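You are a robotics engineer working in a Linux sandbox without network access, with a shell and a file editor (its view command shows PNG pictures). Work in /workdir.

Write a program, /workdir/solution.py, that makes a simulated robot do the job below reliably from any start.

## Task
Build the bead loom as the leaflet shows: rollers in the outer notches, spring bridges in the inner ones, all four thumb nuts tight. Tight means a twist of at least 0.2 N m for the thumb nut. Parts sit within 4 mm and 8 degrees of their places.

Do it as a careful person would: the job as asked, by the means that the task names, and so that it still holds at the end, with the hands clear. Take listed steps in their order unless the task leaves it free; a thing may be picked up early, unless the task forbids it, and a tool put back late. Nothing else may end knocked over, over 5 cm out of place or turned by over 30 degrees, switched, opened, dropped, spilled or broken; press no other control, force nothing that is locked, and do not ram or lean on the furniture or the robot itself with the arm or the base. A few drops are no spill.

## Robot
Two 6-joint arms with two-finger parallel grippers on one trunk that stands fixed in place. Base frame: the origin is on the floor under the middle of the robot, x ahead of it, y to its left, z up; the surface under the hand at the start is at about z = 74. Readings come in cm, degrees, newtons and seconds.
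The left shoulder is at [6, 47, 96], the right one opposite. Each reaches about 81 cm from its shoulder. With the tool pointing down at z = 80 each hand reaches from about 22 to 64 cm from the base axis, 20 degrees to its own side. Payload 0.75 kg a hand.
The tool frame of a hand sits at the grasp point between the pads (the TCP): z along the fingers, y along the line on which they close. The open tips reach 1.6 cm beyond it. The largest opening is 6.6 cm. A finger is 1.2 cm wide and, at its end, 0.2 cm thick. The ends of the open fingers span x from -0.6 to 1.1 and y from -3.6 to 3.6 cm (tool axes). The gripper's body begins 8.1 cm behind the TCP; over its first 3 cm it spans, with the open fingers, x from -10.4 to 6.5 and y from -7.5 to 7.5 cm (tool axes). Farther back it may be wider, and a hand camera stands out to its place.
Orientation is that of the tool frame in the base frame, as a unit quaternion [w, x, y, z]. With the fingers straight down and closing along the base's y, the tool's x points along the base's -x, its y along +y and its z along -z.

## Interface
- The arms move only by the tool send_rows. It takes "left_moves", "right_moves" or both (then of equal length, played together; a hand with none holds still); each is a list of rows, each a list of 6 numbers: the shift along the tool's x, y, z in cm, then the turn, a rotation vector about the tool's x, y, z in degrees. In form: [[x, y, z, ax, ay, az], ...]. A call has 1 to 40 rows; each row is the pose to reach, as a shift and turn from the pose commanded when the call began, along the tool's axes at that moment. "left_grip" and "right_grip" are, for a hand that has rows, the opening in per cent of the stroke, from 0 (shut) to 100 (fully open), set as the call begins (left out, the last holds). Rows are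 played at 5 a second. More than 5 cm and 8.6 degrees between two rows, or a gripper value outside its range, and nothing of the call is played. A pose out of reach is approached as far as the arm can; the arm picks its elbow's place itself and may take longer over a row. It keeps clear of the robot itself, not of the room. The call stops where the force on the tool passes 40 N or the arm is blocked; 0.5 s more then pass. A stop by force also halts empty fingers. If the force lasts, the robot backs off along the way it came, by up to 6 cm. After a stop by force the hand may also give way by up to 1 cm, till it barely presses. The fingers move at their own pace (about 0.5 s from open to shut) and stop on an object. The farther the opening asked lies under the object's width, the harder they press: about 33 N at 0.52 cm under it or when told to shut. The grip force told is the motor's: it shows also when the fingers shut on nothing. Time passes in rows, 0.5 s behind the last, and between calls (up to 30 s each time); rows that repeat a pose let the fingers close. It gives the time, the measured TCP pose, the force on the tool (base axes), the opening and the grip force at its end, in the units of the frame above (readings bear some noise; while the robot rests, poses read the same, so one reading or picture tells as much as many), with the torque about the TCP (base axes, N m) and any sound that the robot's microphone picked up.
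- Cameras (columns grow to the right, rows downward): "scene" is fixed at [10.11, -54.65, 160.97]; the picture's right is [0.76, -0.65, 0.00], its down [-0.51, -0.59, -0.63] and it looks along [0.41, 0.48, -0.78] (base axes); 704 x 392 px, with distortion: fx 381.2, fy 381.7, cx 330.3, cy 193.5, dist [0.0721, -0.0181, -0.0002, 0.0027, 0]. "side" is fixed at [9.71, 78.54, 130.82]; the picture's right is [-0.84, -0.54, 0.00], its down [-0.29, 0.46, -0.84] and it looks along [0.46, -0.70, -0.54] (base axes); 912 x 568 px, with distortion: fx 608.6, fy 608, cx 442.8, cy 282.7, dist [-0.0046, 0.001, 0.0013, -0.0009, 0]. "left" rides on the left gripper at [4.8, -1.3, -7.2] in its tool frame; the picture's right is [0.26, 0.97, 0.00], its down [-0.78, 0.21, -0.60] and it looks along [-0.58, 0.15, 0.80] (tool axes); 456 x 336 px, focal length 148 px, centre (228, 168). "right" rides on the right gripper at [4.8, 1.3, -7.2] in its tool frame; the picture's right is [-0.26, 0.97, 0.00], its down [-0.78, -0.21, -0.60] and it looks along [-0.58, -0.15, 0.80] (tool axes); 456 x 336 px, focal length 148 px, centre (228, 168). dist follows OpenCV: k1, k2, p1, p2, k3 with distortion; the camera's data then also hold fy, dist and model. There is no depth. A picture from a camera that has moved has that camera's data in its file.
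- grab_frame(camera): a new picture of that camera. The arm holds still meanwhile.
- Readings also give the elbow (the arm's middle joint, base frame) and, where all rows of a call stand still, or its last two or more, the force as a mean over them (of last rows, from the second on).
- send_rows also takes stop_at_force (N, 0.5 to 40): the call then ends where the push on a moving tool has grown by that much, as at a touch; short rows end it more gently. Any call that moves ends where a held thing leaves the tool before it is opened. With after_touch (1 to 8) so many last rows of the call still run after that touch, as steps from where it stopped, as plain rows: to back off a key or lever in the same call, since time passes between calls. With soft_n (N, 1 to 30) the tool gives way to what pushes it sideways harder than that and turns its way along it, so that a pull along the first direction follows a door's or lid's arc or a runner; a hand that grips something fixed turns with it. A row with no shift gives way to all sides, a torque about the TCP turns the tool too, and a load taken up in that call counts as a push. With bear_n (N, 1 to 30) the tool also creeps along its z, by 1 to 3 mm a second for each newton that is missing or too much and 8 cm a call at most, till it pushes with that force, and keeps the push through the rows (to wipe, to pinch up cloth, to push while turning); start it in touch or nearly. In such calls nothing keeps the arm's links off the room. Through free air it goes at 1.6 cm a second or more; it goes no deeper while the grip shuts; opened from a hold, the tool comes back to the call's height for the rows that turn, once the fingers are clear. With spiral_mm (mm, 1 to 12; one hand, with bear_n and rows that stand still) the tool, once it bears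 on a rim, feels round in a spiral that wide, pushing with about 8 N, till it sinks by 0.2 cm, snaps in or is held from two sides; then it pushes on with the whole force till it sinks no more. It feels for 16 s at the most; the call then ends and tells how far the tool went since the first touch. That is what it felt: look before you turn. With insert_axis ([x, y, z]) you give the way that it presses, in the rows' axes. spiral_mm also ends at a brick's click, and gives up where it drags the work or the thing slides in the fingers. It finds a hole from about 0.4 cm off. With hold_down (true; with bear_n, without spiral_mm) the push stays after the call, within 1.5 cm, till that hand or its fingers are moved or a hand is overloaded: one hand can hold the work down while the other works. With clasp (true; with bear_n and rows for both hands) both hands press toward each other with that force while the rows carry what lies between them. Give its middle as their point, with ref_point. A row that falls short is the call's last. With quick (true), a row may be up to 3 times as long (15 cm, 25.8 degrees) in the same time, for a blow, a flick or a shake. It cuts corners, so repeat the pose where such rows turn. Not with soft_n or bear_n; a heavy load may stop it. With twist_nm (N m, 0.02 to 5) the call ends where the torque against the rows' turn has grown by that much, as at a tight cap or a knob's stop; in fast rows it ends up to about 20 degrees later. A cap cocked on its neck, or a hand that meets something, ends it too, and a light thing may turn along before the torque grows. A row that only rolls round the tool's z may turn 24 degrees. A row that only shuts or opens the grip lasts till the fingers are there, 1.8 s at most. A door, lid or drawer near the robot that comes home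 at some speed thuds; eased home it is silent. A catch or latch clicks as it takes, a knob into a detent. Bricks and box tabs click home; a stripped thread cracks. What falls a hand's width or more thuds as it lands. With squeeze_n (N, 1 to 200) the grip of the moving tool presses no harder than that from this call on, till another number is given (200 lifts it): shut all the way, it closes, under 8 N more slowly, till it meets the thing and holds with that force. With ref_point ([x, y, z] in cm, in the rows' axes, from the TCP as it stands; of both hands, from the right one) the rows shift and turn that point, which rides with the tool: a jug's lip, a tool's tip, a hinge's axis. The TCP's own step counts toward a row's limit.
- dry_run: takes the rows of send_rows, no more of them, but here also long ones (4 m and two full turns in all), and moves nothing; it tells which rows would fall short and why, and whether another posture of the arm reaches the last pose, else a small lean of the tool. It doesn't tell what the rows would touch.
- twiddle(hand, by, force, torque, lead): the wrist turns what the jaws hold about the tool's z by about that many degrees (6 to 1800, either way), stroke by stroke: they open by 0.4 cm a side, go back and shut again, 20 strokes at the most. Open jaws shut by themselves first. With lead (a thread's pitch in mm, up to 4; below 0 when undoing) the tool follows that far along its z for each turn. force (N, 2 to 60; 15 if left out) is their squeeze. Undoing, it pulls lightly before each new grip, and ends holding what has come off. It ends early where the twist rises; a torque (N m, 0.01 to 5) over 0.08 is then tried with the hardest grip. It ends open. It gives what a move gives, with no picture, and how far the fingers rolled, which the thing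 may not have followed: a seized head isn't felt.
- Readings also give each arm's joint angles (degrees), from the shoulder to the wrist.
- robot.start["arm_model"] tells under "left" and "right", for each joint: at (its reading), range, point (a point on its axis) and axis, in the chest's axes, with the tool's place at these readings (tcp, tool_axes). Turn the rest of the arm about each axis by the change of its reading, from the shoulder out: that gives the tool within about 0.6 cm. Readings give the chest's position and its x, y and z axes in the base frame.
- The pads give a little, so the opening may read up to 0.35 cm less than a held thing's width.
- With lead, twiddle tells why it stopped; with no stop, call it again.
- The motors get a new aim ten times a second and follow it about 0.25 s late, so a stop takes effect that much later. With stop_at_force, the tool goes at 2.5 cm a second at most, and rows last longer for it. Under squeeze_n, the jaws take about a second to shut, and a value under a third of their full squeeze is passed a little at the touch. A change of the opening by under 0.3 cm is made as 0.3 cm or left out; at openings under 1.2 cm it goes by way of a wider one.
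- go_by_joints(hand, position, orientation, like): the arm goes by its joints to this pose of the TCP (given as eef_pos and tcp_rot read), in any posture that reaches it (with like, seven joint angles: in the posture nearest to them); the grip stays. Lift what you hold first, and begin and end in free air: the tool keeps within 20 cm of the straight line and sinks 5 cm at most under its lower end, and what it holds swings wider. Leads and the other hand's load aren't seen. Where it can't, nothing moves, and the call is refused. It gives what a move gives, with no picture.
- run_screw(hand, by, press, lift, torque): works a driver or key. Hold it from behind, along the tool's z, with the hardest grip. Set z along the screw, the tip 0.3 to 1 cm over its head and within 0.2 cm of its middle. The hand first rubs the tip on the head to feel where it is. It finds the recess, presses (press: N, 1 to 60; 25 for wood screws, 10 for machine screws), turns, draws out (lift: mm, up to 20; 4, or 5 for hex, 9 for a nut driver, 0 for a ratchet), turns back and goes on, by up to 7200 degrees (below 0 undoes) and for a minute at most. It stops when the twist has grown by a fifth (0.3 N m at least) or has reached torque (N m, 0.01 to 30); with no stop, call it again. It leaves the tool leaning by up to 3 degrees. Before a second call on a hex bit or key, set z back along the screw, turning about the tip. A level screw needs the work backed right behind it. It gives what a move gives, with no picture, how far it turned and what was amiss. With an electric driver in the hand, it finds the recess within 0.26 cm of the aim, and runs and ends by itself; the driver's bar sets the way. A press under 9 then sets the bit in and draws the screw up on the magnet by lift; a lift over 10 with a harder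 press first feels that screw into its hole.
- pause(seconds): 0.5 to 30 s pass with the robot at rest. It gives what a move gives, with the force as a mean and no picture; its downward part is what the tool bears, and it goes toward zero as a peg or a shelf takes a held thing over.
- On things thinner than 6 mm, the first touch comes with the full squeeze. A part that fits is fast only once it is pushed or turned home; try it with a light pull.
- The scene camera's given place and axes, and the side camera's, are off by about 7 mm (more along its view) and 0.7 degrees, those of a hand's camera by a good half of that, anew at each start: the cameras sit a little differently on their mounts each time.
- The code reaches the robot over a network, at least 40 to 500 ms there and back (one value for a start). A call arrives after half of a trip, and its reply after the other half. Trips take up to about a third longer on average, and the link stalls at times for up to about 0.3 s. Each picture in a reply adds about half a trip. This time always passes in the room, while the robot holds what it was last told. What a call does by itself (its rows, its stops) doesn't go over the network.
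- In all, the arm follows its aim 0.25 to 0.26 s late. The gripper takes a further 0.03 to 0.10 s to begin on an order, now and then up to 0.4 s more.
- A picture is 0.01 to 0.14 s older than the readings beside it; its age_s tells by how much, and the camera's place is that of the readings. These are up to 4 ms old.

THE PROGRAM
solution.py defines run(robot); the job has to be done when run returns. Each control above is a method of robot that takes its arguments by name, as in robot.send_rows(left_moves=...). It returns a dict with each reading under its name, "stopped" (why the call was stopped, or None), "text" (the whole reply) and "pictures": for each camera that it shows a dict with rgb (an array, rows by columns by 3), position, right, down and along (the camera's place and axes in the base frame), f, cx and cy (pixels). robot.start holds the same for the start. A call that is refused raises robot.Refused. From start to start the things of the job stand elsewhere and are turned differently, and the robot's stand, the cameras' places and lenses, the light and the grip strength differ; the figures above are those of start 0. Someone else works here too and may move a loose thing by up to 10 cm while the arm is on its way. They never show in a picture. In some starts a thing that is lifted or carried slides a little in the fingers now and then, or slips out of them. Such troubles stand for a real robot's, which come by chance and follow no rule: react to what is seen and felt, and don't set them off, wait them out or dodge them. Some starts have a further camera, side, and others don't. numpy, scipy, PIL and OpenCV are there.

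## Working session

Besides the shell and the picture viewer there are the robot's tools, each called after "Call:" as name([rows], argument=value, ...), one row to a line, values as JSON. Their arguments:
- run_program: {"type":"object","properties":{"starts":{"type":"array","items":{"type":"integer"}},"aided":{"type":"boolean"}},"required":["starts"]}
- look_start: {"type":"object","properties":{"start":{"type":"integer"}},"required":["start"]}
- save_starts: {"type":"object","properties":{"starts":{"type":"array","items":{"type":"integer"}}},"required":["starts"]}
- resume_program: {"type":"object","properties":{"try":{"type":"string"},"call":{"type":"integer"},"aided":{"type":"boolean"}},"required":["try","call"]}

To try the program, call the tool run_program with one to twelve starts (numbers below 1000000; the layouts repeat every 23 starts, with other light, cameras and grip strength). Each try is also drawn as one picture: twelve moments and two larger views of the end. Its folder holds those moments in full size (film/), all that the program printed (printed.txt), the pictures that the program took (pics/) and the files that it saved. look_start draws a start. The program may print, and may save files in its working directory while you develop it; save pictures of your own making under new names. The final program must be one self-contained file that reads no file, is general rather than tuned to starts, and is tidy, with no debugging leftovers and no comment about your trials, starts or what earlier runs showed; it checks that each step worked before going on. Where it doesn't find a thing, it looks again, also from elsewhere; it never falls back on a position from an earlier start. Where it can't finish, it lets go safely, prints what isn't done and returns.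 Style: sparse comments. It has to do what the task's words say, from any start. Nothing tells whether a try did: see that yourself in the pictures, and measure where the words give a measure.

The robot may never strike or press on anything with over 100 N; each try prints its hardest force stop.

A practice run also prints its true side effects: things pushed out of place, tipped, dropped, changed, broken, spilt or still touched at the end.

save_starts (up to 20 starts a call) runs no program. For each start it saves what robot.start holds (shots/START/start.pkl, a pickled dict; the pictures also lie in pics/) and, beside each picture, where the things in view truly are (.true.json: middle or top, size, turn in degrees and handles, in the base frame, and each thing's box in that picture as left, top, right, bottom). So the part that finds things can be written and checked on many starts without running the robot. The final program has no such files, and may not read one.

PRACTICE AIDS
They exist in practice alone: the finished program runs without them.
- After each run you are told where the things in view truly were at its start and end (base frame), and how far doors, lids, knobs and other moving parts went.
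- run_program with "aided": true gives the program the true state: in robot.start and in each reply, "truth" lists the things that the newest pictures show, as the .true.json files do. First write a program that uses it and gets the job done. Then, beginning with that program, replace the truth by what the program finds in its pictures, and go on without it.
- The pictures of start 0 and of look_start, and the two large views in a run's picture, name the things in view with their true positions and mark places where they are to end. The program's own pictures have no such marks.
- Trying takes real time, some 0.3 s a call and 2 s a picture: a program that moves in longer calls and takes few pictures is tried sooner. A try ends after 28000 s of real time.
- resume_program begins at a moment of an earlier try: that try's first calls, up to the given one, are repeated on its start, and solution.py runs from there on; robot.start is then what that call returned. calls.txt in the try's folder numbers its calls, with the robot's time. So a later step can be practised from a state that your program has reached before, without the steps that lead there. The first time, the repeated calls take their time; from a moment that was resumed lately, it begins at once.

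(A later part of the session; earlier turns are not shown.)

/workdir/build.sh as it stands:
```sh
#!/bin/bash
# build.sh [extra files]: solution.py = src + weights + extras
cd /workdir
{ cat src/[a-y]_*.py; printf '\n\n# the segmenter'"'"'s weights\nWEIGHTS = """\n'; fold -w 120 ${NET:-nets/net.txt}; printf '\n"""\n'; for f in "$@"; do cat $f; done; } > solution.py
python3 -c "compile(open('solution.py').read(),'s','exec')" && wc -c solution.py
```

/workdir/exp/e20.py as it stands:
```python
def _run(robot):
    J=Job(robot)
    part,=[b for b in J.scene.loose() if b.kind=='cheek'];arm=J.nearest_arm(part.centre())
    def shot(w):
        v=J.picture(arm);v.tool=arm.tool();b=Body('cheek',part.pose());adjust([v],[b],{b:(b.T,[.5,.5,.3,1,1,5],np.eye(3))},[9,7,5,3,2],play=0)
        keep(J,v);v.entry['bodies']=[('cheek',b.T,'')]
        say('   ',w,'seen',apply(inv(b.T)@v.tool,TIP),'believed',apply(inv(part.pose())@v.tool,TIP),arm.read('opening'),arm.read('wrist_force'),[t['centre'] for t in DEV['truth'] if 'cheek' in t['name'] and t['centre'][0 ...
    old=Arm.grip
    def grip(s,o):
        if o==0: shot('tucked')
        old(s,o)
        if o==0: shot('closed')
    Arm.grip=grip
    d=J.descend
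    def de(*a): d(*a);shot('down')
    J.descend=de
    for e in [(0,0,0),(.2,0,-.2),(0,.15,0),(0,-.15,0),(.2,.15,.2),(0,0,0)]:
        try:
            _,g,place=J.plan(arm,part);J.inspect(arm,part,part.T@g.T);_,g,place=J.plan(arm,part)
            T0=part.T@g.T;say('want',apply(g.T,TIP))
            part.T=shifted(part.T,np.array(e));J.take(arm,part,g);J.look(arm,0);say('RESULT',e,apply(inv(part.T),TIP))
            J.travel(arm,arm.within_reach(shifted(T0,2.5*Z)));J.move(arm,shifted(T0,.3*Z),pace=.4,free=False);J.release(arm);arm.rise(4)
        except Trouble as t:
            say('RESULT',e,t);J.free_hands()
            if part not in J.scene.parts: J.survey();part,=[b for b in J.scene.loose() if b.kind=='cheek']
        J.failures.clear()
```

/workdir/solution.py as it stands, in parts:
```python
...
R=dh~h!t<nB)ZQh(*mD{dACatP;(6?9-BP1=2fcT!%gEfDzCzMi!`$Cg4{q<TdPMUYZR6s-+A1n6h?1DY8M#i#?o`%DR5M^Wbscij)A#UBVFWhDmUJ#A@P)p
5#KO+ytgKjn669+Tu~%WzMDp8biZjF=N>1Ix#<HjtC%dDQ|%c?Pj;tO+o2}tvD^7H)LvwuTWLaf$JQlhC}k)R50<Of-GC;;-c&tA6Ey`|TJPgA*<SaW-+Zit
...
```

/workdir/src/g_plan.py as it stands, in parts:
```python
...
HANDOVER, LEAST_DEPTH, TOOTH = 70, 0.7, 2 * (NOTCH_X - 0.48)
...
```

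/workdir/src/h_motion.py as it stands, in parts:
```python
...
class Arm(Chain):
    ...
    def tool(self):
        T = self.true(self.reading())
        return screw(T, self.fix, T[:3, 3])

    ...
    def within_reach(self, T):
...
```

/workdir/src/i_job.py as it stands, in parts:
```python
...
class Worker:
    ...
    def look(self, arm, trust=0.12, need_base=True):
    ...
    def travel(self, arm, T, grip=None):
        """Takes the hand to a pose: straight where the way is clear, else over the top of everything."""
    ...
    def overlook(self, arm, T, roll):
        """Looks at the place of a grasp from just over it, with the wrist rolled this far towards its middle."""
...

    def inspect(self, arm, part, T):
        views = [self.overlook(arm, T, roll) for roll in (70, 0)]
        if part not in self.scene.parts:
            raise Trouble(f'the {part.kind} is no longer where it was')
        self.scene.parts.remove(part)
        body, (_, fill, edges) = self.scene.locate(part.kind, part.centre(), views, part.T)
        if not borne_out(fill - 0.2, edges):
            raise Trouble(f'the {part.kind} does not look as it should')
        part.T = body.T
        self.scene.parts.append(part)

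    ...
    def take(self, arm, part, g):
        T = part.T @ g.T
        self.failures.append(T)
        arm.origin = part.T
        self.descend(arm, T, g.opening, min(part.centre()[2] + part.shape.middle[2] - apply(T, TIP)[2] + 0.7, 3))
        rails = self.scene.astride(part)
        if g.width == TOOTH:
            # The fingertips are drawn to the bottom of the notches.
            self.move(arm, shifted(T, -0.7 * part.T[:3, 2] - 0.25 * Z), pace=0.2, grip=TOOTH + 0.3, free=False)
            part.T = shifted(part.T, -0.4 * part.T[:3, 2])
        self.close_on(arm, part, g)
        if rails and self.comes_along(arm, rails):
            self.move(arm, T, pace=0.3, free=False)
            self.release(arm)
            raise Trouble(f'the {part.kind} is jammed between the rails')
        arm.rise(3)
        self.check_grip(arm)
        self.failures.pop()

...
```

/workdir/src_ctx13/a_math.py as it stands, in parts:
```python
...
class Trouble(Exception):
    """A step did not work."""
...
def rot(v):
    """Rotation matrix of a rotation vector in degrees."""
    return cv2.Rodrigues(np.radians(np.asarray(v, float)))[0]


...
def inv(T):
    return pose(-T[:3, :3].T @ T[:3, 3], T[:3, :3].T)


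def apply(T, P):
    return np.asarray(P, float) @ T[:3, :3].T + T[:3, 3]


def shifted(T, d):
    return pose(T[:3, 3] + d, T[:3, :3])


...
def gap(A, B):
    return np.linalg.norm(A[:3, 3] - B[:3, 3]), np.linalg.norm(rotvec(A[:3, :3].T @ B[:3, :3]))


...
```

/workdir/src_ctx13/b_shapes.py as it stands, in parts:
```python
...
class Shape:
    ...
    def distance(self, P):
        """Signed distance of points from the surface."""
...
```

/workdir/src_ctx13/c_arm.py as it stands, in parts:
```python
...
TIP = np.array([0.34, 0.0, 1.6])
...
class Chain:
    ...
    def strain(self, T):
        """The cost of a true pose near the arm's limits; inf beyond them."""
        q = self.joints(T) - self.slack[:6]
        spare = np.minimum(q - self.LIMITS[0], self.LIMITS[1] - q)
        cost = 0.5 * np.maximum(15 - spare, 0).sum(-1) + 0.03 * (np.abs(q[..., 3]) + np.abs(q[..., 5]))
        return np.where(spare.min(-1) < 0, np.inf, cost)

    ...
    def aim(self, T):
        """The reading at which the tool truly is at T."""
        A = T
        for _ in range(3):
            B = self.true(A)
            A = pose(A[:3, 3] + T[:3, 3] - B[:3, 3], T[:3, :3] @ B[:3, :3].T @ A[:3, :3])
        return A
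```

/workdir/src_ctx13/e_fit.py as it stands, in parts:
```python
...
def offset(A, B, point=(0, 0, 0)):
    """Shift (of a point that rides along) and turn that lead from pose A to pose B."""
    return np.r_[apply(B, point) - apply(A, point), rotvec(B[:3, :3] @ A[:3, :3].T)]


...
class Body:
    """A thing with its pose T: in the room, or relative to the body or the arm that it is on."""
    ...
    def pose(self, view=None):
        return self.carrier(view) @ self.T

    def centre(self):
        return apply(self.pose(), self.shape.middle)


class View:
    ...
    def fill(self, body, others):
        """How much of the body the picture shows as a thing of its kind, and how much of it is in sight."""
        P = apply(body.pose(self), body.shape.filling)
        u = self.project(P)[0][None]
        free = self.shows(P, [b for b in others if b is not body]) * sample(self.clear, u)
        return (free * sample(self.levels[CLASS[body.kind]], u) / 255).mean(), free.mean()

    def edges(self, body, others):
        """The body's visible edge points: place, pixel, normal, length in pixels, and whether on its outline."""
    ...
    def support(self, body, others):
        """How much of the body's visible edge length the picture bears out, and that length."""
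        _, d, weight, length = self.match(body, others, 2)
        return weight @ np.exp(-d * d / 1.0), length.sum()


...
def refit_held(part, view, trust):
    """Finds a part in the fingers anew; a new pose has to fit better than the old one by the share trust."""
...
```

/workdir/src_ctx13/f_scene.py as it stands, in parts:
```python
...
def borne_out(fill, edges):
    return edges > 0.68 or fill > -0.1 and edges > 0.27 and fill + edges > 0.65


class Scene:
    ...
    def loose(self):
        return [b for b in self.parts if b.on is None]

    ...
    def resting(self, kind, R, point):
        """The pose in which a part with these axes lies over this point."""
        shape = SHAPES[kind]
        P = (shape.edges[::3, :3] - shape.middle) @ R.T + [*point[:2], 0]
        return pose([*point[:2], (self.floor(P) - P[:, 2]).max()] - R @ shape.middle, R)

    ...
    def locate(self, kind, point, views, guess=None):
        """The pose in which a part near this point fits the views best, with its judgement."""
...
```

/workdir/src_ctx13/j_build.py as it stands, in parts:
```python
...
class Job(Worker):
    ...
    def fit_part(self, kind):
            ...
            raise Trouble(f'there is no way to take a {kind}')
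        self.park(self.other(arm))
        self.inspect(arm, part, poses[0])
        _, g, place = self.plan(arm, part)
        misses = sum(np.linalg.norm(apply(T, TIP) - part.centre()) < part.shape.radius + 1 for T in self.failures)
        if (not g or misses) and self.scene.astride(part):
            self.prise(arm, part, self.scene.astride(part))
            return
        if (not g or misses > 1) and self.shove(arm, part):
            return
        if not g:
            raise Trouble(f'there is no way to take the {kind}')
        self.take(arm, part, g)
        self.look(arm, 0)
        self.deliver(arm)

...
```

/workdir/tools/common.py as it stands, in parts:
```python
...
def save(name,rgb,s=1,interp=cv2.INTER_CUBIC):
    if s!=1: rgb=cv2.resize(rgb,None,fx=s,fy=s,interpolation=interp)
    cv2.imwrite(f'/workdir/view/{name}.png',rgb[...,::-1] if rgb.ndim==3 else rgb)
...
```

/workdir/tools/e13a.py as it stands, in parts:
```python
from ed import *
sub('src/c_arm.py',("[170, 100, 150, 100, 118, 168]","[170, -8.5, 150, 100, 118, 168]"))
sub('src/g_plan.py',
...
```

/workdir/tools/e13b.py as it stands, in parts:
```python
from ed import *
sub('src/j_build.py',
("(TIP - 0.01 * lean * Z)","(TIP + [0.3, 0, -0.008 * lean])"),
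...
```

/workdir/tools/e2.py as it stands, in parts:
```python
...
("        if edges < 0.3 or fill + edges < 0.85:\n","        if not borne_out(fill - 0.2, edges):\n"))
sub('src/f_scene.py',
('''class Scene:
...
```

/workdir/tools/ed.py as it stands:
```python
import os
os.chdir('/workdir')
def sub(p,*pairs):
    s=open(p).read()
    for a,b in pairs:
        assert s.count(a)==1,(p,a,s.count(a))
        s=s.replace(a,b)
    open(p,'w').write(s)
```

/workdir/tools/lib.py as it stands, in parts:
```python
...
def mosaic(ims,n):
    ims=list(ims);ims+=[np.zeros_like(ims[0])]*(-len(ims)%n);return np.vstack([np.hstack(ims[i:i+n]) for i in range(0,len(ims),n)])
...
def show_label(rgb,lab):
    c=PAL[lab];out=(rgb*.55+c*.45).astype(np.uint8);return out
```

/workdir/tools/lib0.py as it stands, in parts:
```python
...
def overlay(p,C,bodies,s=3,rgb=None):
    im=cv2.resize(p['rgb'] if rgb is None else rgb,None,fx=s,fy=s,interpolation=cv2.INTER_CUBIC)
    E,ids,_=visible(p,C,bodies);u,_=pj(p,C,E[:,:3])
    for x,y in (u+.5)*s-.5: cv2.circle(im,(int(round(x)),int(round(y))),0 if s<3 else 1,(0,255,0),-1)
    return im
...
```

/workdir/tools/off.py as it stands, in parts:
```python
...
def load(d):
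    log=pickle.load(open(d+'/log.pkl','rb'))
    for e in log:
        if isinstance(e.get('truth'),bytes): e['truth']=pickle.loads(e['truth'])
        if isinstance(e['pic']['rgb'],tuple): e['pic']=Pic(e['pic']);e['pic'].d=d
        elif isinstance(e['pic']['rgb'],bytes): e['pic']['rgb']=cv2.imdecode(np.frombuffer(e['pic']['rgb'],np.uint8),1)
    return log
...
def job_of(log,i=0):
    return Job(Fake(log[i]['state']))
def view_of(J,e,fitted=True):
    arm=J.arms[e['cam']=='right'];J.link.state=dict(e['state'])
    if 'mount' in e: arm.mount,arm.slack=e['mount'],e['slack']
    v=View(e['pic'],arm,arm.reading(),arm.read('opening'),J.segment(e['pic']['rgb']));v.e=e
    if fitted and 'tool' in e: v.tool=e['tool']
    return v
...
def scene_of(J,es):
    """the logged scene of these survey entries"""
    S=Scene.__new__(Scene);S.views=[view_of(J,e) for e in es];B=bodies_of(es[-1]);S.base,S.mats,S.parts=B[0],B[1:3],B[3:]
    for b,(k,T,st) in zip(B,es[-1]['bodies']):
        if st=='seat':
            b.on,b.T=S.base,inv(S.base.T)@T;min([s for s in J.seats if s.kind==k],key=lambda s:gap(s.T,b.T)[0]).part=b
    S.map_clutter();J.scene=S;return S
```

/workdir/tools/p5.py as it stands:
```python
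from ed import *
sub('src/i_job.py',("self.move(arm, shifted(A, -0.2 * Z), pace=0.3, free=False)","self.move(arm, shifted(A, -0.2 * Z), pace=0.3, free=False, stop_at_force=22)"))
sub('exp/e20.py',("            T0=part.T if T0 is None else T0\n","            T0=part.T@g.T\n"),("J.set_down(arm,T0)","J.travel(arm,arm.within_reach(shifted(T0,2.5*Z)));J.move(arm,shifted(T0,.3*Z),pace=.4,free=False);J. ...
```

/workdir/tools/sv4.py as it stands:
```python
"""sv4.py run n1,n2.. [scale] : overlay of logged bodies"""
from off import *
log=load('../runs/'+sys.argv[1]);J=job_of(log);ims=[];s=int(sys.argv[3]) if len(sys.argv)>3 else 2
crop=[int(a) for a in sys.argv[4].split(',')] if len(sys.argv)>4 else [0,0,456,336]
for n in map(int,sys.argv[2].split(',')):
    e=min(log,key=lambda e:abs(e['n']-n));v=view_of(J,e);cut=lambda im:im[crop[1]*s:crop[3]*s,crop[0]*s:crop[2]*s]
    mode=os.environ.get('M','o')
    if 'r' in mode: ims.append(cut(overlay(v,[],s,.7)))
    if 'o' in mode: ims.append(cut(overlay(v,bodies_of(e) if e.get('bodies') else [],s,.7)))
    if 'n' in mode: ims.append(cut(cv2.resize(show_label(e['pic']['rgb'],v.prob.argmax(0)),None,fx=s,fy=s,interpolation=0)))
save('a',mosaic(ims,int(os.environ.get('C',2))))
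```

View /workdir/view/a.png

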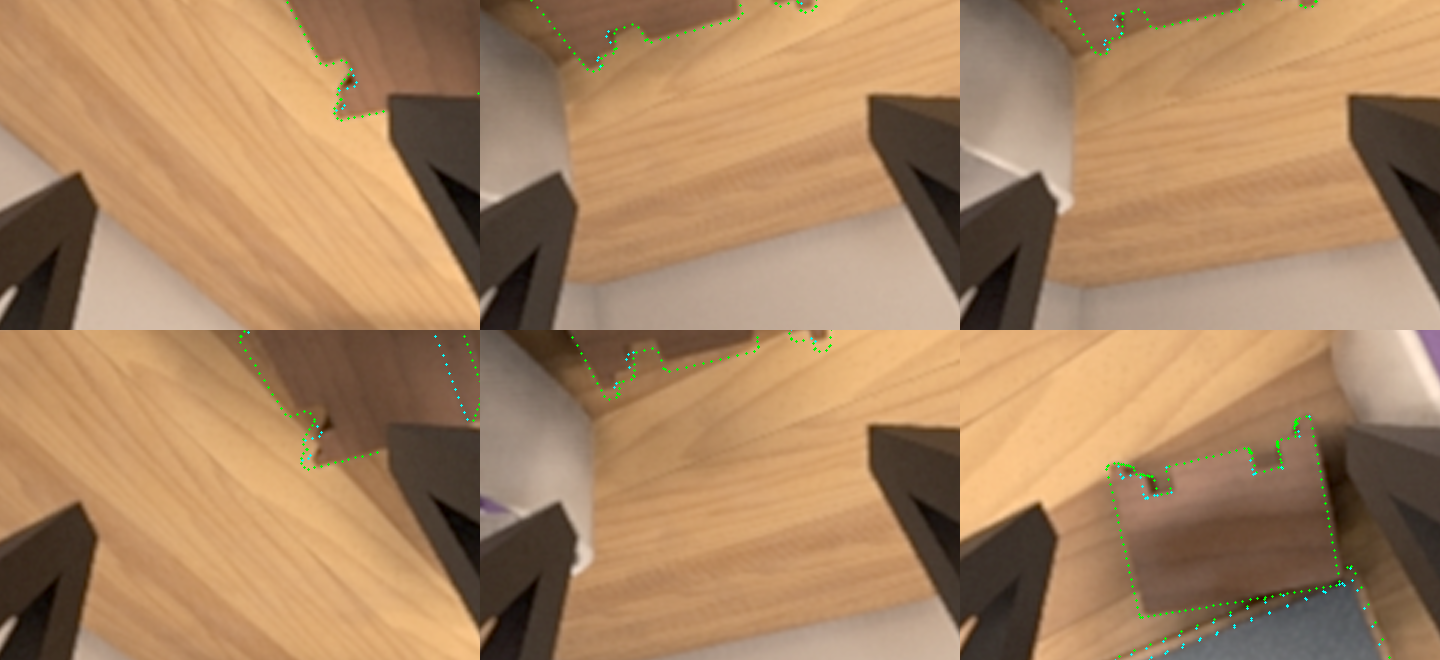

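```bash
cd /workdir && cat > tools/p6.py <<'EOF'
from ed import *
sub('src/i_job.py',("""        T = part.T @ g.T
        self.failures.append(T)
""","""        if gap(arm.tool(), part.T @ g.T)[1] > 30:
            self.overlook(arm, part.T @ g.T, 0)
        if g.width == TOOTH:
            self.travel(arm, arm.within_reach(shifted(part.T @ g.T, 2.5 * Z)), g.opening)
            self.look(arm)
        self.check_present(part)
        T = part.T @ g.T
        self.failures.append(T)
"""),("""    def inspect(self, arm, part, T):
        views = [self.overlook(arm, T, roll) for roll in (70, 0)]
        if part not in self.scene.parts:
            raise Trouble(f'the {part.kind} is no longer where it was')
""","""    def check_present(self, part):
        if part not in self.scene.parts:
            raise Trouble(f'the {part.kind} is no longer where it was')

    def inspect(self, arm, part, T):
        views = [self.overlook(arm, T, roll) for roll in (70, 0)]
        self.check_present(part)
"""),("-0.7 * part.T[:3, 2] - 0.25 * Z","-0.45 * part.T[:3, 2] - 0.25 * Z"),("-0.4 * part.T[:3, 2])","-0.3 * part.T[:3, 2])"))
sub('exp/e20.py',("[(0,0,0),(.2,0,-.2),(0,.15,0),(0,-.15,0),(.2,.15,.2),(0,0,0)]","[(0,0,0)]*7"),("        if o==0: shot('tucked')\n",""))
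EOF
cd tools; python3 p6.py; cd ..; ./build.sh exp/resume.py exp/dev.py exp/e20.py
```

```text
350769 solution.py
```

Call:
resume_program(try="036_start192", call=202, aided=true)

```text
start 192: the program ran to its end; ended at 654 s after 134 calls; force stops 0; side effects: none; picture: runs/042_start192/film.png
truly, at the start (base frame, cm): loom base middle [47.9, 7.5, 78.4], turned 8.0 degrees; warp roller middle [44.5, 41.0, 75.9], turned -83.0 degrees; spring bridge middle [45.1, 36.1, 76.3], turned -83.0 degrees; loom cheek middle [65.7, 39.8, 76.7], turned -90.0 degrees; clamp bar middle [55.1, 37.0, 75.3], turned -42.0 degrees; loom cheek middle [71.8, 39.0, 76.7], turned -111.0 degrees; clamp bar middle [47.4, 28.6, 75.3], turned -83.0 degrees; warp roller middle [50.4, -32.5, 75.9], turned -94.0 degrees; spring bridge middle [50.8, -27.5, 76.3], turned -94.0 degrees; loom cheek middle [63.7, -20.6, 77.5], turned -94.0 degrees; clamp bar middle [58.0, -20.2, 75.3], turned -94.0 degrees; loom cheek middle [70.4, -33.1, 74.9], turned -105.0 degrees; clamp bar middle [52.6, -19.9, 75.3], turned -94.0 degrees; thumb nut middle [45.8, 19.6, 74.7], turned 93.0 degrees; thumb nut middle [40.8, 29.8, 75.5], turned -101.0 degrees; thumb nut middle [48.6, -16.3, 75.5], turned 26.0 degrees
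truly, at the end (base frame, cm): loom base middle [37.6, 1.3, 78.4], turned 82.0 degrees; warp roller middle [44.5, 41.0, 75.9], turned -83.0 degrees; spring bridge middle [45.1, 36.1, 76.3], turned -83.0 degrees; loom cheek middle [34.2, 11.9, 78.2], turned -98.0 degrees; clamp bar middle [55.1, 37.0, 75.3], turned -42.0 degrees; loom cheek middle [43.7, 10.6, 78.2], turned 82.0 degrees; clamp bar middle [47.4, 28.6, 75.3], turned -83.0 degrees; warp roller middle [50.0, -32.4, 75.9], turned -95.0 degrees; spring bridge middle [50.4, -27.4, 76.3], turned -95.0 degrees; loom cheek middle [31.4, -8.0, 78.2], turned 83.0 degrees; clamp bar middle [57.8, -20.3, 75.3], turned -95.0 degrees; loom cheek middle [71.0, -34.0, 74.9], turned -108.0 degrees; clamp bar middle [52.3, -19.8, 75.3], turned -95.0 degrees; thumb nut middle [45.8, 19.6, 74.7], turned 93.0 degrees; thumb nut middle [40.8, 29.8, 75.5], turned -101.0 degrees; thumb nut middle [48.4, -16.2, 75.5], turned 25.0 degrees
Traceback (most recent call last):
  File "solution.py", line 3991, in run
    try: _run(robot)
         ~~~~^^^^^^^
  File "solution.py", line 4013, in _run
    T0=part.T@g.T;say('want',apply(g.T,TIP))
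              ^^^
AttributeError: 'NoneType' object has no attribute 'T'

seated -ccc------------ cpu 27 ['136084']
```

```bash
cd /workdir && grep -e take -e seen -e RESULT -e inspect runs/042_start192/dev.txt | sed 's/np.float64//g;s/cost [0-9.]*//;s/up .* moved/moved/;s/fix.*//' | cut -c1-100 | head -60
```

```text
[207 402s] inspect cheek [ 71.38 -31.48  74.71] moved [0.13 5.2 ] 
[207 402s] take right cheek tilt 36  w 2.84 q [ 17. -12.  31. -25.  41.  46.]
[217 422s]     down seen [-0.    0.73  5.65] believed [0.02 0.75 5.66] 3.38 [6.0, 1.8, 5.2] [[70.4, 
[220 426s]     closed seen [-0.02  0.5   5.49] believed [-0.18  0.49  5.59] 2.7 [6.5, 1.9, -0.1] [[7
[222 427s] RESULT (0, 0, 0) [0.01 0.47 5.49]
[230 444s] inspect cheek [ 71.19 -31.55  74.59] moved [0.66 4.22] 
[230 444s] take right cheek tilt 29  w 2.84 q [  17.   -8.   21.  -18.   52. -141.]
[239 464s] RESULT (0, 0, 0) the hand did not get there: it fell short
[249 489s] inspect cheek [ 71.2  -31.58  74.67] moved [0.24 2.76] 
[249 489s] take right cheek tilt 29  w 2.84 q [  17.   -8.   21.  -19.   53. -140.]
[259 511s] RESULT (0, 0, 0) the hand did not get there: it fell short
[266 530s] inspect cheek [ 71.45 -31.64  74.63] moved [0.27 4.78] 
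[266 530s] take right cheek tilt 40  w 2.84 q [ 18. -13.  34. -35.  39.  55.]
[275 542s]     down seen [0.03 0.59 5.68] believed [0.08 0.65 5.52] 3.35 [4.3, 2.9, 6.9] [[70.0, -33
[278 546s]     closed seen [0.02 0.4  5.56] believed [-0.33  0.43  5.54] 2.7 [11.6, 1.9, 0.1] [[69.6
[280 548s] RESULT (0, 0, 0) [0.   0.43 5.55]
[288 566s] inspect cheek [ 71.32 -31.46  74.7 ] moved [0.32 2.55] 
[288 566s] take right cheek tilt 39  w 2.84 q [ 19. -11.  31. -33.  43.  52.]
[299 587s]     down seen [-0.04  0.64  5.45] believed [0.08 0.72 5.49] 3.35 [-7.3, -1.6, 6.7] [[70.0
[302 591s]     closed seen [-0.01  0.5   5.47] believed [-0.19  0.54  5.59] 2.7 [5.8, 0.7, 1.0] [[69
[304 592s] RESULT (0, 0, 0) [-0.01  0.49  5.48]
[312 609s] inspect cheek [ 71.42 -31.64  74.77] moved [0.48 2.82] 
[312 609s] take right cheek tilt 30  w 2.84 q [  17.   -8.   21.  -18.   52. -141.]
[323 629s]     down seen [0.01 0.39 5.38] believed [0.09 0.55 5.26] 3.38 [-4.3, -0.9, 1.2] [[70.1, -
[326 633s]     closed seen [0.29 0.2  5.18] believed [-0.16  0.22  5.23] 2.7 [5.5, 0.2, -0.2] [[69.8
[328 634s] RESULT (0, 0, 0) [0.06 0.66 5.29]
[336 653s] inspect cheek [ 72.32 -32.52  74.61] moved [1.53 4.61] 
```

```bash
cd /workdir && cat > tools/p7.py <<'EOF'
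from ed import *
sub('src/c_arm.py',("""        cost = 0.5 * np.maximum(15 - spare, 0).sum(-1) + 0.03 * (np.abs(q[..., 3]) + np.abs(q[..., 5]))
""","""        cost = np.interp(spare, [0, 3, 15], [20, 6, 0]).sum(-1) + 0.03 * (np.abs(q[..., 3]) + np.abs(q[..., 5]))
"""))
sub('src/j_build.py',("misses > 1) and self.shove","misses > 2) and self.shove"))
EOF
cd tools; python3 p7.py; cd ..; grep -v -e LAG -e checkpoint -e misfit runs/036_start164/dev.txt | sed -n '/^\[2[6-9][0-9] /,/^\[460 /p' | cut -c1-170 | head -24; cat src/e_fit.py | sed -n '/^def adjust/,/^def find_mount/p' | head -90
```

```text
[269 495s]    seen cheek [ 0.02  0.08  0.04  0.51 -0.94  0.93] 0.93 [ 90. 189.]
[269 495s] SEATED cheek [10.  -4.8] truth (array([-0.04,  0.01, -0.05]), 1.0, 0)
[276 508s] inspect cheek [ 68.85 -43.19  76.72] up [ 0.   -0.01  1.  ] moved [  0.12 179.85] fix [-0.07  0.01  0.11  0.01  0.04  0.01]
[276 508s] take right cheek tilt 15 cost 12 w 1.8 q [  4. -19.  36.  -1.  59. -45.]
[283 516s]   held [ 0.01 -0.03 -0.28  1.37  0.18 -0.25] support [186. 233.] fill 0.82 open 1.74
[303 547s]    seen cheek [ 0.03  0.09  0.02  1.44  0.83 -0.68] 0.94 [ 78. 186.]
[303 547s] SEATED cheek [-10.   -4.8] truth (array([ 0.04, -0.03, -0.05]), 0.0, 0)
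[309 559s] inspect roller [41.41 27.19 75.91] up [ 0.01 -0.    1.  ] moved [0.08 0.4 ] fix [-0.1  -0.05  0.01 -0.05  0.39  0.04]
[309 559s] take left roller tilt 1 cost 6 w 2.2 q [-28. -46.  90.  -0.  47. -19.]
[315 566s]   held [ 0.    0.05 -0.   -0.   -0.06  0.96] support [ 86. 102.] fill 0.95 open 2.06
[333 591s]    seen roller [ 0.05 -0.15  0.06  0.58 -0.   -0.15] 0.95 [ 48. 111.]
[333 591s] SEATED roller [11.9  0. ] truth (array([-0.08, -0.08, -0.01]), 0.0, 15)
[338 604s] inspect roller [ 31.58 -46.18  76.11] up [-0.  0.  1.] moved [  2.23 179.9 ] fix [ 0.04  0.01 -0.11  0.05 -0.11  0.13]
[338 604s] take right roller tilt 0 cost 0 w 2.2 q [  1. -67. 129.   1.  27.  24.]
[344 610s]   held [-0.95 -0.03  0.5  -0.01 -0.45  0.77] support [101. 118.] fill 0.98 open 2.04
[345 612s]   > send_rows {} | stopped in row 5 (right hand): the held thing left the tool; the commanded pose is now the measured one
[345 612s] TROUBLE the roller has slipped out
[346 613s]   > send_rows {'right_grip': 37.87878787878788} | heard: thud
[389 686s] survey 15 base [30.77 -6.65 87.33] stretch 54.1 front 20.0 [[31.1, -6.5, -93.0]] [ 0.1  0.   0.3 -0.9 -0.1  1.2] [ 0.  -0.1  0.2 -0.2  0.9 -0.5]
[389 686s] TROUBLE no loose roller is in sight
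[431 766s] survey 15 base [30.71 -6.78 87.24] stretch 54.2 front 20.0 [[31.1, -6.5, -93.0]] [-0.1 -0.   0.1 -1.   0.   0.9] [ 0.  -0.3  0.3 -0.4  1.  -0.5]
[431 766s] TROUBLE no loose roller is in sight
[473 849s] survey 15 base [30.95 -6.6  87.25] stretch 54.2 front 21.0 [[31.1, -6.5, -93.0]] [ 0.2 -0.  -0.3 -0.9  0.4  1.3] [-0.1  0.2 -0.2 -0.1  1.  -0.6]
[473 849s] TROUBLE no loose roller is in sight
def adjust(views, bodies, priors, reaches, scene=None, play=1.0, calibrate=False):
    """Moves the views and the bodies in priors {body: (pose, spreads, axes)} till the bodies' edges fit the pictures.

    With play 0 the views stay; with calibrate the arms' slack is fitted too. Gives each free body's covariance.
    """
    scene = bodies if scene is None else scene
    arms = list(dict.fromkeys(v.arm for v in views)) if calibrate else []
    slots, size = {}, 0
    for thing, n in [(b, 6) for b in priors] + [(v, 6) for v in views if play] + [(a, len(Chain.SLACK)) for a in arms]:
        slots[thing], size = np.arange(size, size + n), size + n
    for reach in reaches:
        H0, g0 = np.zeros((size, size)), np.zeros(size)

        def lean_on(index, A, error, spread):
            H0[np.ix_(index, index)] += A.T @ (A / spread[:, None] ** 2)
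            g0[index] += A.T @ (error / spread ** 2)

        for body, (T, spread, axes) in priors.items():
            K = np.kron(np.eye(2), axes.T)
            now = body.pose(views[0])
            lean_on(slots[body], K @ lever(apply(now, body.shape.middle)),
                    K @ offset(now, body.carrier(views[0]) @ T, body.shape.middle), np.array(spread, float))
        for v in views if play else ():
            expected = v.arm.true(v.reading)
            index, A = slots[v], lever(apply(v.tool, -8 * Z))
            if calibrate:
                moved = [offset(expected, v.arm.true(v.reading, v.arm.slack + 0.01 * e), -8 * Z) * -100
                         for e in np.eye(len(Chain.SLACK))]
                index, A = np.r_[index, slots[v.arm]], np.hstack([A, np.transpose(moved)])
            lean_on(index, A, offset(v.tool, expected, -8 * Z), VIEW_PLAY * play)
        for a in arms:
            lean_on(slots[a], np.eye(len(a.slack)), -a.slack, Chain.SLACK)

        terms = []
        for v, body in itertools.product(views, bodies):
            movers = [(body, 1), (body.on, 1), (v, -1)] if not isinstance(body.on, Chain) else [(body, 1)]
            movers = [(m, s) for m, s in movers if m in slots and not isinstance(m, Chain)]
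            if movers:
                J, d, weight, _ = v.match(body, scene, reach)
                if weight.any():
                    terms.append((np.concatenate([slots[m] for m, _ in movers]),
                                  np.hstack([s * J for _, s in movers]), d, weight))
        x = np.zeros(size)
        for scale in (0.6, 0.35, 0.25):
            H, g = H0.copy(), g0.copy()
            for index, A, d, weight in terms:
                w = weight / (1 + ((d - A @ x[index]) / (scale * reach + 0.1)) ** 2) / (0.8 + 0.3 * reach) ** 2
                H[np.ix_(index, index)] += A.T @ (A * w[:, None])
                g[index] += A.T @ (w * d)
            x = np.linalg.solve(H, g)
        moved = {b: inv(b.carrier(views[0])) @ screw(b.pose(views[0]), x[slots[b]]) for b in priors}
        for body, T in moved.items():
            body.T = T
        for v in views if play else ():
            v.tool = screw(v.tool, x[slots[v]])
        for a in arms:
            a.slack = a.slack + x[slots[a]]
    cover = np.linalg.inv(H)
    levers = {b: lever(apply(b.pose(views[0]), b.shape.middle)) for b in priors}
    return {b: A @ cover[np.ix_(slots[b], slots[b])] @ A.T for b, A in levers.items()}


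def refit_held(part, view, trust):
    """Finds a part in the fingers anew; a new pose has to fit better than the old one by the share trust."""
    gain = 2 * view.share(part.kind) + view.share('finger') - 1
    size, visible = view.support(part, [])[1], view.fill(part, [])[1]

    def slid(x, z, pitch):
        return Body(part.kind, pose(TIP, rot(Y * pitch)) @ pose([x, 0, z] - TIP) @ part.T, part.on)

    def fitted(slide, spread, reaches):
        body = slid(*slide)
        adjust([view], [body], {body: (body.T, spread, view.tool[:3, :3])}, reaches, play=0)
        return body

    @functools.cache
    def cover(slide):
        return gain[view.mask(slid(*slide)) > 0].sum()

    def recognised(body):
        there, shown = view.fill(body, [])
        return there > 0.35 * max(shown, 0.8 * visible)

    def worth(body):
        found, length = view.support(body, [])
        change = offset(part.T, body.T, apply(inv(part.T), TIP)) / [0.5, 0.5, 0.8, 6, 5, 6]
        doubt = trust * (body is not part) + 0.12 * min(change @ change, 1)
        return found - 0.4 * length + 0.01 * gain[view.mask(body) > 0].sum() - doubt * size

    best = (0, 0, 0)
```

```bash
cd /workdir/tools && C=2 M=o python3 sv4.py 036_start164 336,338 2 80,20,380,240
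```

```text
(no output)
```

View /workdir/view/a.png

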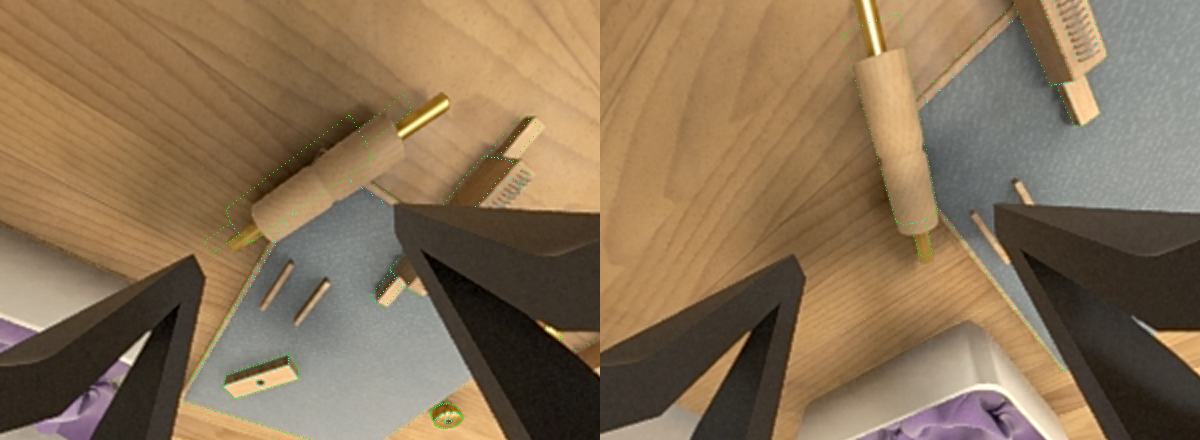

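```bash
cd /workdir && cat > tools/p8.py <<'EOF'
from ed import *
sub('src/f_scene.py',("""        P = (shape.edges[::3, :3] - shape.middle) @ R.T + [*point[:2], 0]
""","""        P = np.vstack([(shape.edges[i::3, :3] - shape.middle) * [1 - i / 2, 1, 1] for i in range(3)])
        P = P @ R.T + [*point[:2], 0]
"""))
EOF
cd tools; cat > t0.py <<'EOF'
from off import *
log=load('../runs/036_start164');J=job_of(log);sv=[e for e in log if e.get('survey') and e['n']<336][-20:];S=scene_of(J,sv)
b=min(S.loose(),key=lambda b:np.linalg.norm(b.centre()[:2]-[31,-46]));print('logged',b.centre(),[t for t in sv[-11]['truth']+sv[-10]['truth'] if 'roller' in t['name']][-1]['centre']);S.parts.remove(b)
t=time.process_time();r,j=S.locate('roller',b.centre(),S.views);print('survey',r.centre(),j,time.process_time()-t)
V=[view_of(J,e) for e in log if e['n'] in(336,338)]
for i in range(3):
    b,j=S.locate('roller',b.centre(),V,b.T);print(b.centre(),j)
EOF
python3 t0.py; python3 p8.py; python3 t0.py
```

```text
logged [ 33.41 -47.09  75.2 ] [32.5, -46.4, 75.9]
survey [ 32.7  -46.8   75.27] (np.float64(17.10734391343647), np.float64(0.6671778564540003), np.float64(0.49701245272298855)) 0.16097688199999993
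[ 31.58 -46.18  76.11] (np.float64(15.772925903419038), np.float64(0.6377700690438591), np.float64(0.5667658701233524))
[ 32.33 -46.46  75.4 ] (np.float64(19.64106323672734), np.float64(0.7970188085316487), np.float64(0.4623430482424548))
[ 32.35 -46.52  75.29] (np.float64(19.319325096547285), np.float64(0.777196144739159), np.float64(0.5277054052417034))
logged [ 33.41 -47.09  75.2 ] [32.5, -46.4, 75.9]
survey [ 32.28 -46.55  75.79] (np.float64(17.626105521630677), np.float64(0.678660763291026), np.float64(0.7166082687678621)) 0.18441723199999993
[ 33.32 -46.9   75.96] (np.float64(16.375002511101783), np.float64(0.6893733428363623), np.float64(0.532886783397642))
[ 31.79 -46.27  76.13] (np.float64(16.794536138018938), np.float64(0.6749662819885919), np.float64(0.6175265163083538))
[ 32.2  -46.43  75.97] (np.float64(19.191146033139383), np.float64(0.7742800411788574), np.float64(0.7181117842785164))
```

```bash
cd /workdir && cat > tools/p9.py <<'EOF'
from ed import *
sub('src/i_job.py',("""        body, (_, fill, edges) = self.scene.locate(part.kind, part.centre(), views, part.T)
        if not borne_out(fill - 0.2, edges):
            raise Trouble(f'the {part.kind} does not look as it should')
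        part.T = body.T
""","""        for _ in range(3):
            before = part.centre()
            body, (_, fill, edges) = self.scene.locate(part.kind, before, views, part.T)
            part.T = (body or part).T
            if np.linalg.norm(part.centre() - before) < 0.5:
                break
        if not borne_out(fill - 0.2, edges):
            raise Trouble(f'the {part.kind} does not look as it should')
"""))
EOF
cd tools; python3 p9.py; cd ..; for r in 181 174; do echo == $r; grep -v -e LAG -e checkpoint -e "push err" runs/036_start$r/dev.txt | grep -B7 -A3 "TROUBLE" | sed 's/stretch.*//;s/fix .*//' | cut -c1-150 | head -48; done
```

```text
== 181
[446 784s]     misfit [ 0.02  0.04  0.41 -0.06  0.15 -3.16] F [0.7, -0.8, 1.0]
[447 786s]     misfit [ 0.02  0.07  0.14 -0.05  0.16 -3.31] F [-1.9, 1.7, 5.6]
[448 788s]     misfit [ 0.02  0.09  0.1   0.07 -0.03 -0.63] F [-1.0, 2.0, 10.4]
[449 788s]   held [-0.   -0.01  0.03  0.46  0.31  0.62] support [62. 82.] fill 0.90 open 1.73
[449 788s]     misfit [ 0.08  0.1   0.05  0.4  -0.4  -1.22] F [-1.0, 2.0, 10.4]
[456 797s]    seen bar [ 0.05 -0.    0.07 -0.35 -0.03 -1.19] 0.75 [68. 90.]
[456 797s] SEATED bar [-10.    4.8] truth (array([ 0.06,  0.05, -0.02]), -2.0, 0)
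[456 797s] TROUBLE no loose bar is in sight
[499 876s] survey 16 base [ 34.64   3.66 -89.04] 
[504 897s] inspect bar [ 41.9  -14.48  74.55] up [-0.  0.  1.] moved [  1.1  179.56] 
[504 897s] take right bar tilt 0 cost 11.499999999994504 w 5.8 q [ 43. -36.  72.   0.  53. -44.]
--
[522 933s]     misfit [-0.    0.06  1.21  0.18  0.21 -5.86] F [-0.1, 0.1, 1.7]
[524 936s]     misfit [-0.03  0.09  0.26  0.15  0.26  2.82] F [-0.5, 0.2, 0.8]
[525 938s]     misfit [ 0.12  0.08 -0.27  0.14 -0.01 -0.05] F [-1.0, -3.7, 0.3]
[526 940s]     misfit [-0.07  0.14 -0.51  0.27  0.22 -0.13] F [-0.2, -1.2, 1.0]
[527 940s]     misfit [-0.08  0.1  -0.54  0.33  0.34 -0.19] F [-0.2, -1.2, 1.0]
[534 951s]    seen bar [ 0.09 -0.13  0.    0.48  0.22 -2.16] 0.03 [30. 56.]
[534 951s] UNSEATED bar [10.   4.8] truth (array([-0.06, -9.65, -0.02]), 0.0, 0)
[534 951s] TROUBLE no loose bar is in sight
[577 1036s] survey 16 base [ 34.6    3.53 -88.96] 
[577 1036s]    seen bar [-0.05  0.04  0.01  0.22 -0.87 -0.07] 0.41 [47. 65.]
[581 1055s] inspect bar [50.99 -5.22 74.47] up [-0.01 -0.01  1.  ] moved [0.11 0.52] 
== 174
[495 791s]     misfit [ 0.15  0.02  2.1   0.06 -0.18 -0.21] F [-1.6, 2.3, 1.6]
[497 794s]     misfit [ 0.14  0.04  1.03  0.21 -0.34  6.16] F [-1.8, 1.5, 0.8]
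[499 797s]     misfit [ 0.04  0.01  0.01  0.11 -0.04 -3.09] F [1.2, -1.6, 1.7]
[500 798s]     misfit [-0.   -0.02 -0.05 -0.22  0.02 -0.41] F [-0.8, 2.1, 4.2]
[501 798s]     misfit [-0.    0.04 -0.03 -0.61 -0.06 -0.35] F [-0.8, 2.1, 4.2]
[508 808s]    seen bar [-0.03 -0.03 -0.01  0.03  0.28 -0.18] 0.74 [71. 85.]
[508 808s] SEATED bar [10.  -4.8] truth (array([-0.13, -0.12, -0.02]), 0.0, 0)
[508 808s] TROUBLE no loose bar is in sight
[551 878s] survey 16 base [33.24 -3.69 85.13] 
[555 896s] inspect bar [ 53.37 -24.87  74.9 ] up [0.08 0.23 0.97] moved [0.29 5.28] 
[555 896s] take right bar tilt 14 cost 6 w 1.8 q [ 30. -23.  48. -12.  74.  20.]
```

```bash
cd /workdir && sed -n '/^\[504 /,/^\[522 /p' runs/036_start181/dev.txt | cut -c1-170; grep -n "survey" runs/036_start181/dev.txt | cut -c1-50; cd tools; C=3 M=o python3 sv4.py 036_start181 504,511,513,515,519,527 1
```

```text
[504 897s] inspect bar [ 41.9  -14.48  74.55] up [-0.  0.  1.] moved [  1.1  179.56] fix [ 0.01 -0.01  0.05  0.26  0.02  0.05]
[504 897s] take right bar tilt 0 cost 11.499999999994504 w 5.8 q [ 43. -36.  72.   0.  53. -44.]
[513 916s]   held [ -2.49   0.01   4.06   0.15 -23.63  -0.45] support [41. 79.] fill 0.64 open 5.73
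[515 923s]   held [-0.11  0.01 -0.02  0.04 -0.24  0.04] support [40. 77.] fill 0.13 open 5.73
[515 923s]     misfit [ 0.07 -0.03  4.19  0.23  0.24  0.11] F [-0.3, 1.2, 1.9]
[520 930s]     misfit [-0.02  0.06  1.88 -0.07  0.28  0.  ] F [0.2, 0.9, 1.1]
[522 933s]     misfit [-0.    0.06  1.21  0.18  0.21 -5.86] F [-0.1, 0.1, 1.7]
1:[44 78s] survey 16 base [42.7  -0.23 -3.44] stre
4:[104 204s] survey 16 base [ 34.59   3.68 -88.79]
142:[499 876s] survey 16 base [ 34.64   3.66 -89.0
159:[577 1036s] survey 16 base [ 34.6    3.53 -88.
179:[667 1196s] survey 16 base [ 34.87   3.53 -88.
```

View /workdir/view/a.png

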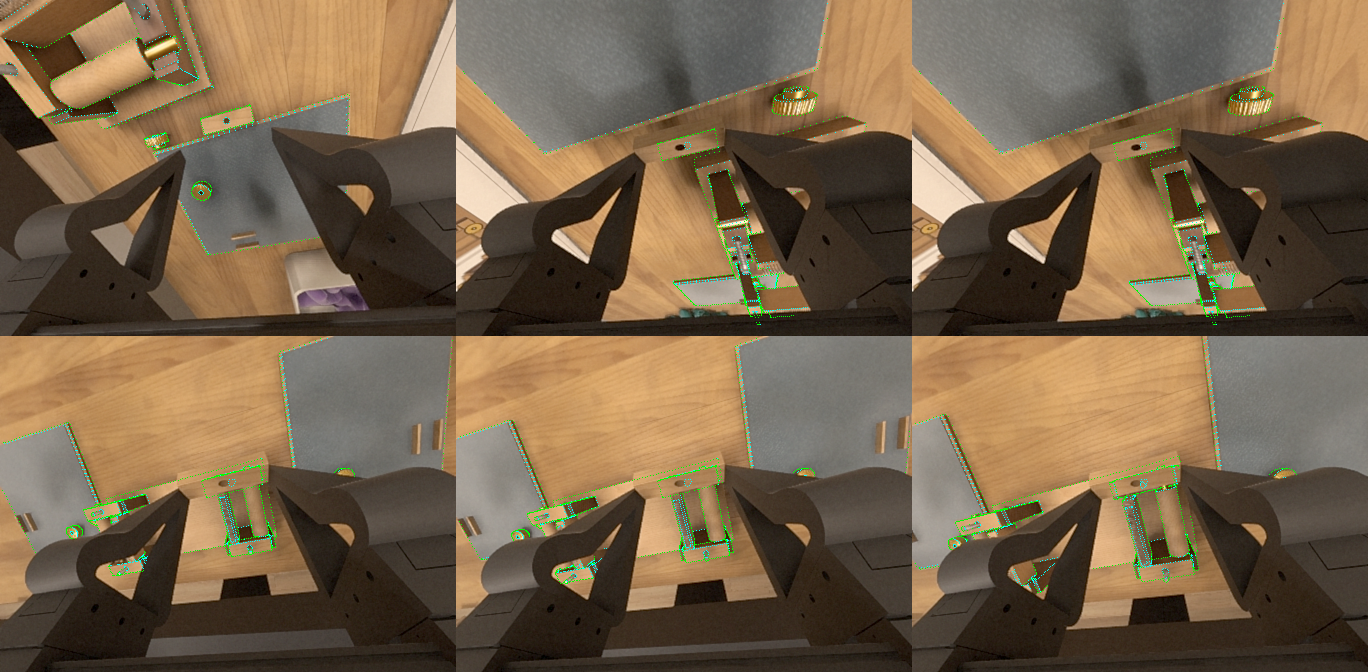

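```bash
cd /workdir && sed -n '/^    best = (0, 0, 0)/,/^def /p' src/e_fit.py; cat tools/th.py | head -30
```

```text
    best = (0, 0, 0)
    for step in (0.75, 0.25):
        for _ in range(4):
            best = max(map(tuple, best + step * grid([0, -1, 1], [0, -1, 1], [0, -16, 16]).reshape(-1, 3)), key=cover)
    near = [fitted((0, z, 0), [0.15, 0.06, 0.2, 1.5, 1.5, 1], [3, 3, 2]) for z in (-0.3, 0, 0.3)]
    far = [fitted(slide, [0.4, 0.06, 0.4, 2, 8, 2], [6, 4, 3, 2, 2]) for slide in {(0, 0, 0), best}]
    part.T = max([part] + near + list(filter(recognised, far)), key=worth).T


def find_mount(views, given):
"""th.py run n0 n1: held part, believed vs true, in base axes"""
from off import *
log=load('../runs/'+sys.argv[1]);N={'cheek':'loom cheek','roller':'warp roller','bridge':'spring bridge','bar':'clamp bar','nut':'thumb nut'}
for e in log:
    if int(sys.argv[2])<=e['n']<=int(sys.argv[3]) and e.get('bodies'):
        h=[Body(k,T) for k,T,s in e['bodies'] if s=='held'];b=[t for t in e['truth'] if t['name']=='loom base']
        if not h: continue
        h=h[0];B0=e['bodies'][0][1];c=[t for t in e['truth'] if t['name']==N[h.kind]]
        if not b or not c: continue
        B=pose([*b[0]['centre'][:2],TABLE],rot(Z*b[0]['yaw']));B=B@pose(R=rot(Z*(180*(B[:3,0]@B0[:3,0]<0))));w=apply(inv(B0),h.centre())
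        t=min(c,key=lambda t:np.linalg.norm(apply(inv(B),t['centre'])-w))
        print(e['n'],h.kind,'believed',w.round(2),'true',apply(inv(B),t['centre']).round(2),'tilt',t['tilt'],'in hand',apply(inv(e['tool']),h.centre()).round(2))
```

```bash
cd /workdir && cat > tools/p10.py <<'EOF'
from ed import *
sub('src/e_fit.py',("""        return there > 0.35 * max(shown, 0.8 * visible)
""","""        from_pads = body.shape.distance(apply(inv(body.T), TIP - np.outer(np.arange(0, 3, 0.5), Z))).min()
        return from_pads < 0.6 and there > 0.35 * max(shown, 0.8 * visible)
"""))
EOF
cd tools; python3 p10.py; cat > t0.py <<'EOF'
from off import *
log=load('../runs/036_start181');J=job_of(log)
b=Body('bar',pose(TIP+[0,0,.4],rot(Z*90)@rot(X*180)),J.arms[1]);ims=[]
for n in(513,515,527):
    e=min(log,key=lambda e:abs(e['n']-n));v=view_of(J,e);T=b.T;refit_held(b,v,0 if n==513 else .12);print(offset(T,b.T,b.shape.middle).round(2),v.support(b,[]),v.fill(b,[]))
    ims+=[overlay(v,[b],3,.7)[330:570,480:900],cv2.resize(show_label(e['pic']['rgb'],v.prob.argmax(0)),None,fx=3,fy=3,interpolation=0)[330:570,480:900]]
save('a',mosaic(ims[::2]+ims[1::2],3))
EOF
python3 t0.py
```

```text
[-0.07  0.03  0.07  0.17  0.31 -0.01] (np.float64(38.064847104302245), np.float64(102.34925823679258)) (np.float32(0.46085116), np.float32(0.99535984))
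[0. 0. 0. 0. 0. 0.] (np.float64(26.547953092506805), np.float64(98.33876940261224)) (np.float32(0.077424295), np.float32(0.9818085))
[0. 0. 0. 0. 0. 0.] (np.float64(30.51697898281656), np.float64(99.80338867906188)) (np.float32(0.18327197), np.float32(0.98587924))
```

View /workdir/view/a.png

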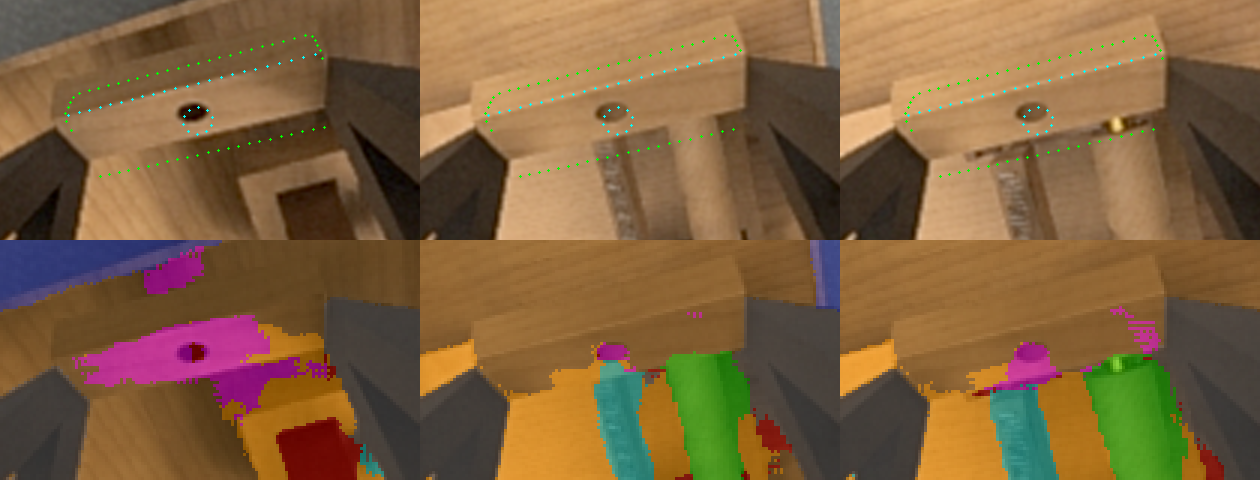

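```bash
cd /workdir && ./build.sh exp/dev.py && for d in runs/035_* runs/036_*; do n=${d##*start}; echo -n "$((n%23)) "; done; echo; du -sh runs; df -h /workdir | tail -1
```

```text
310697 solution.py
0 3 6 7 8 9 10 11 13 20 21 22 0 3 6 7 8 10 11 13 20 21 22 8 
6.7G	runs
/dev/vda        252G   13G   69G  16% /
```

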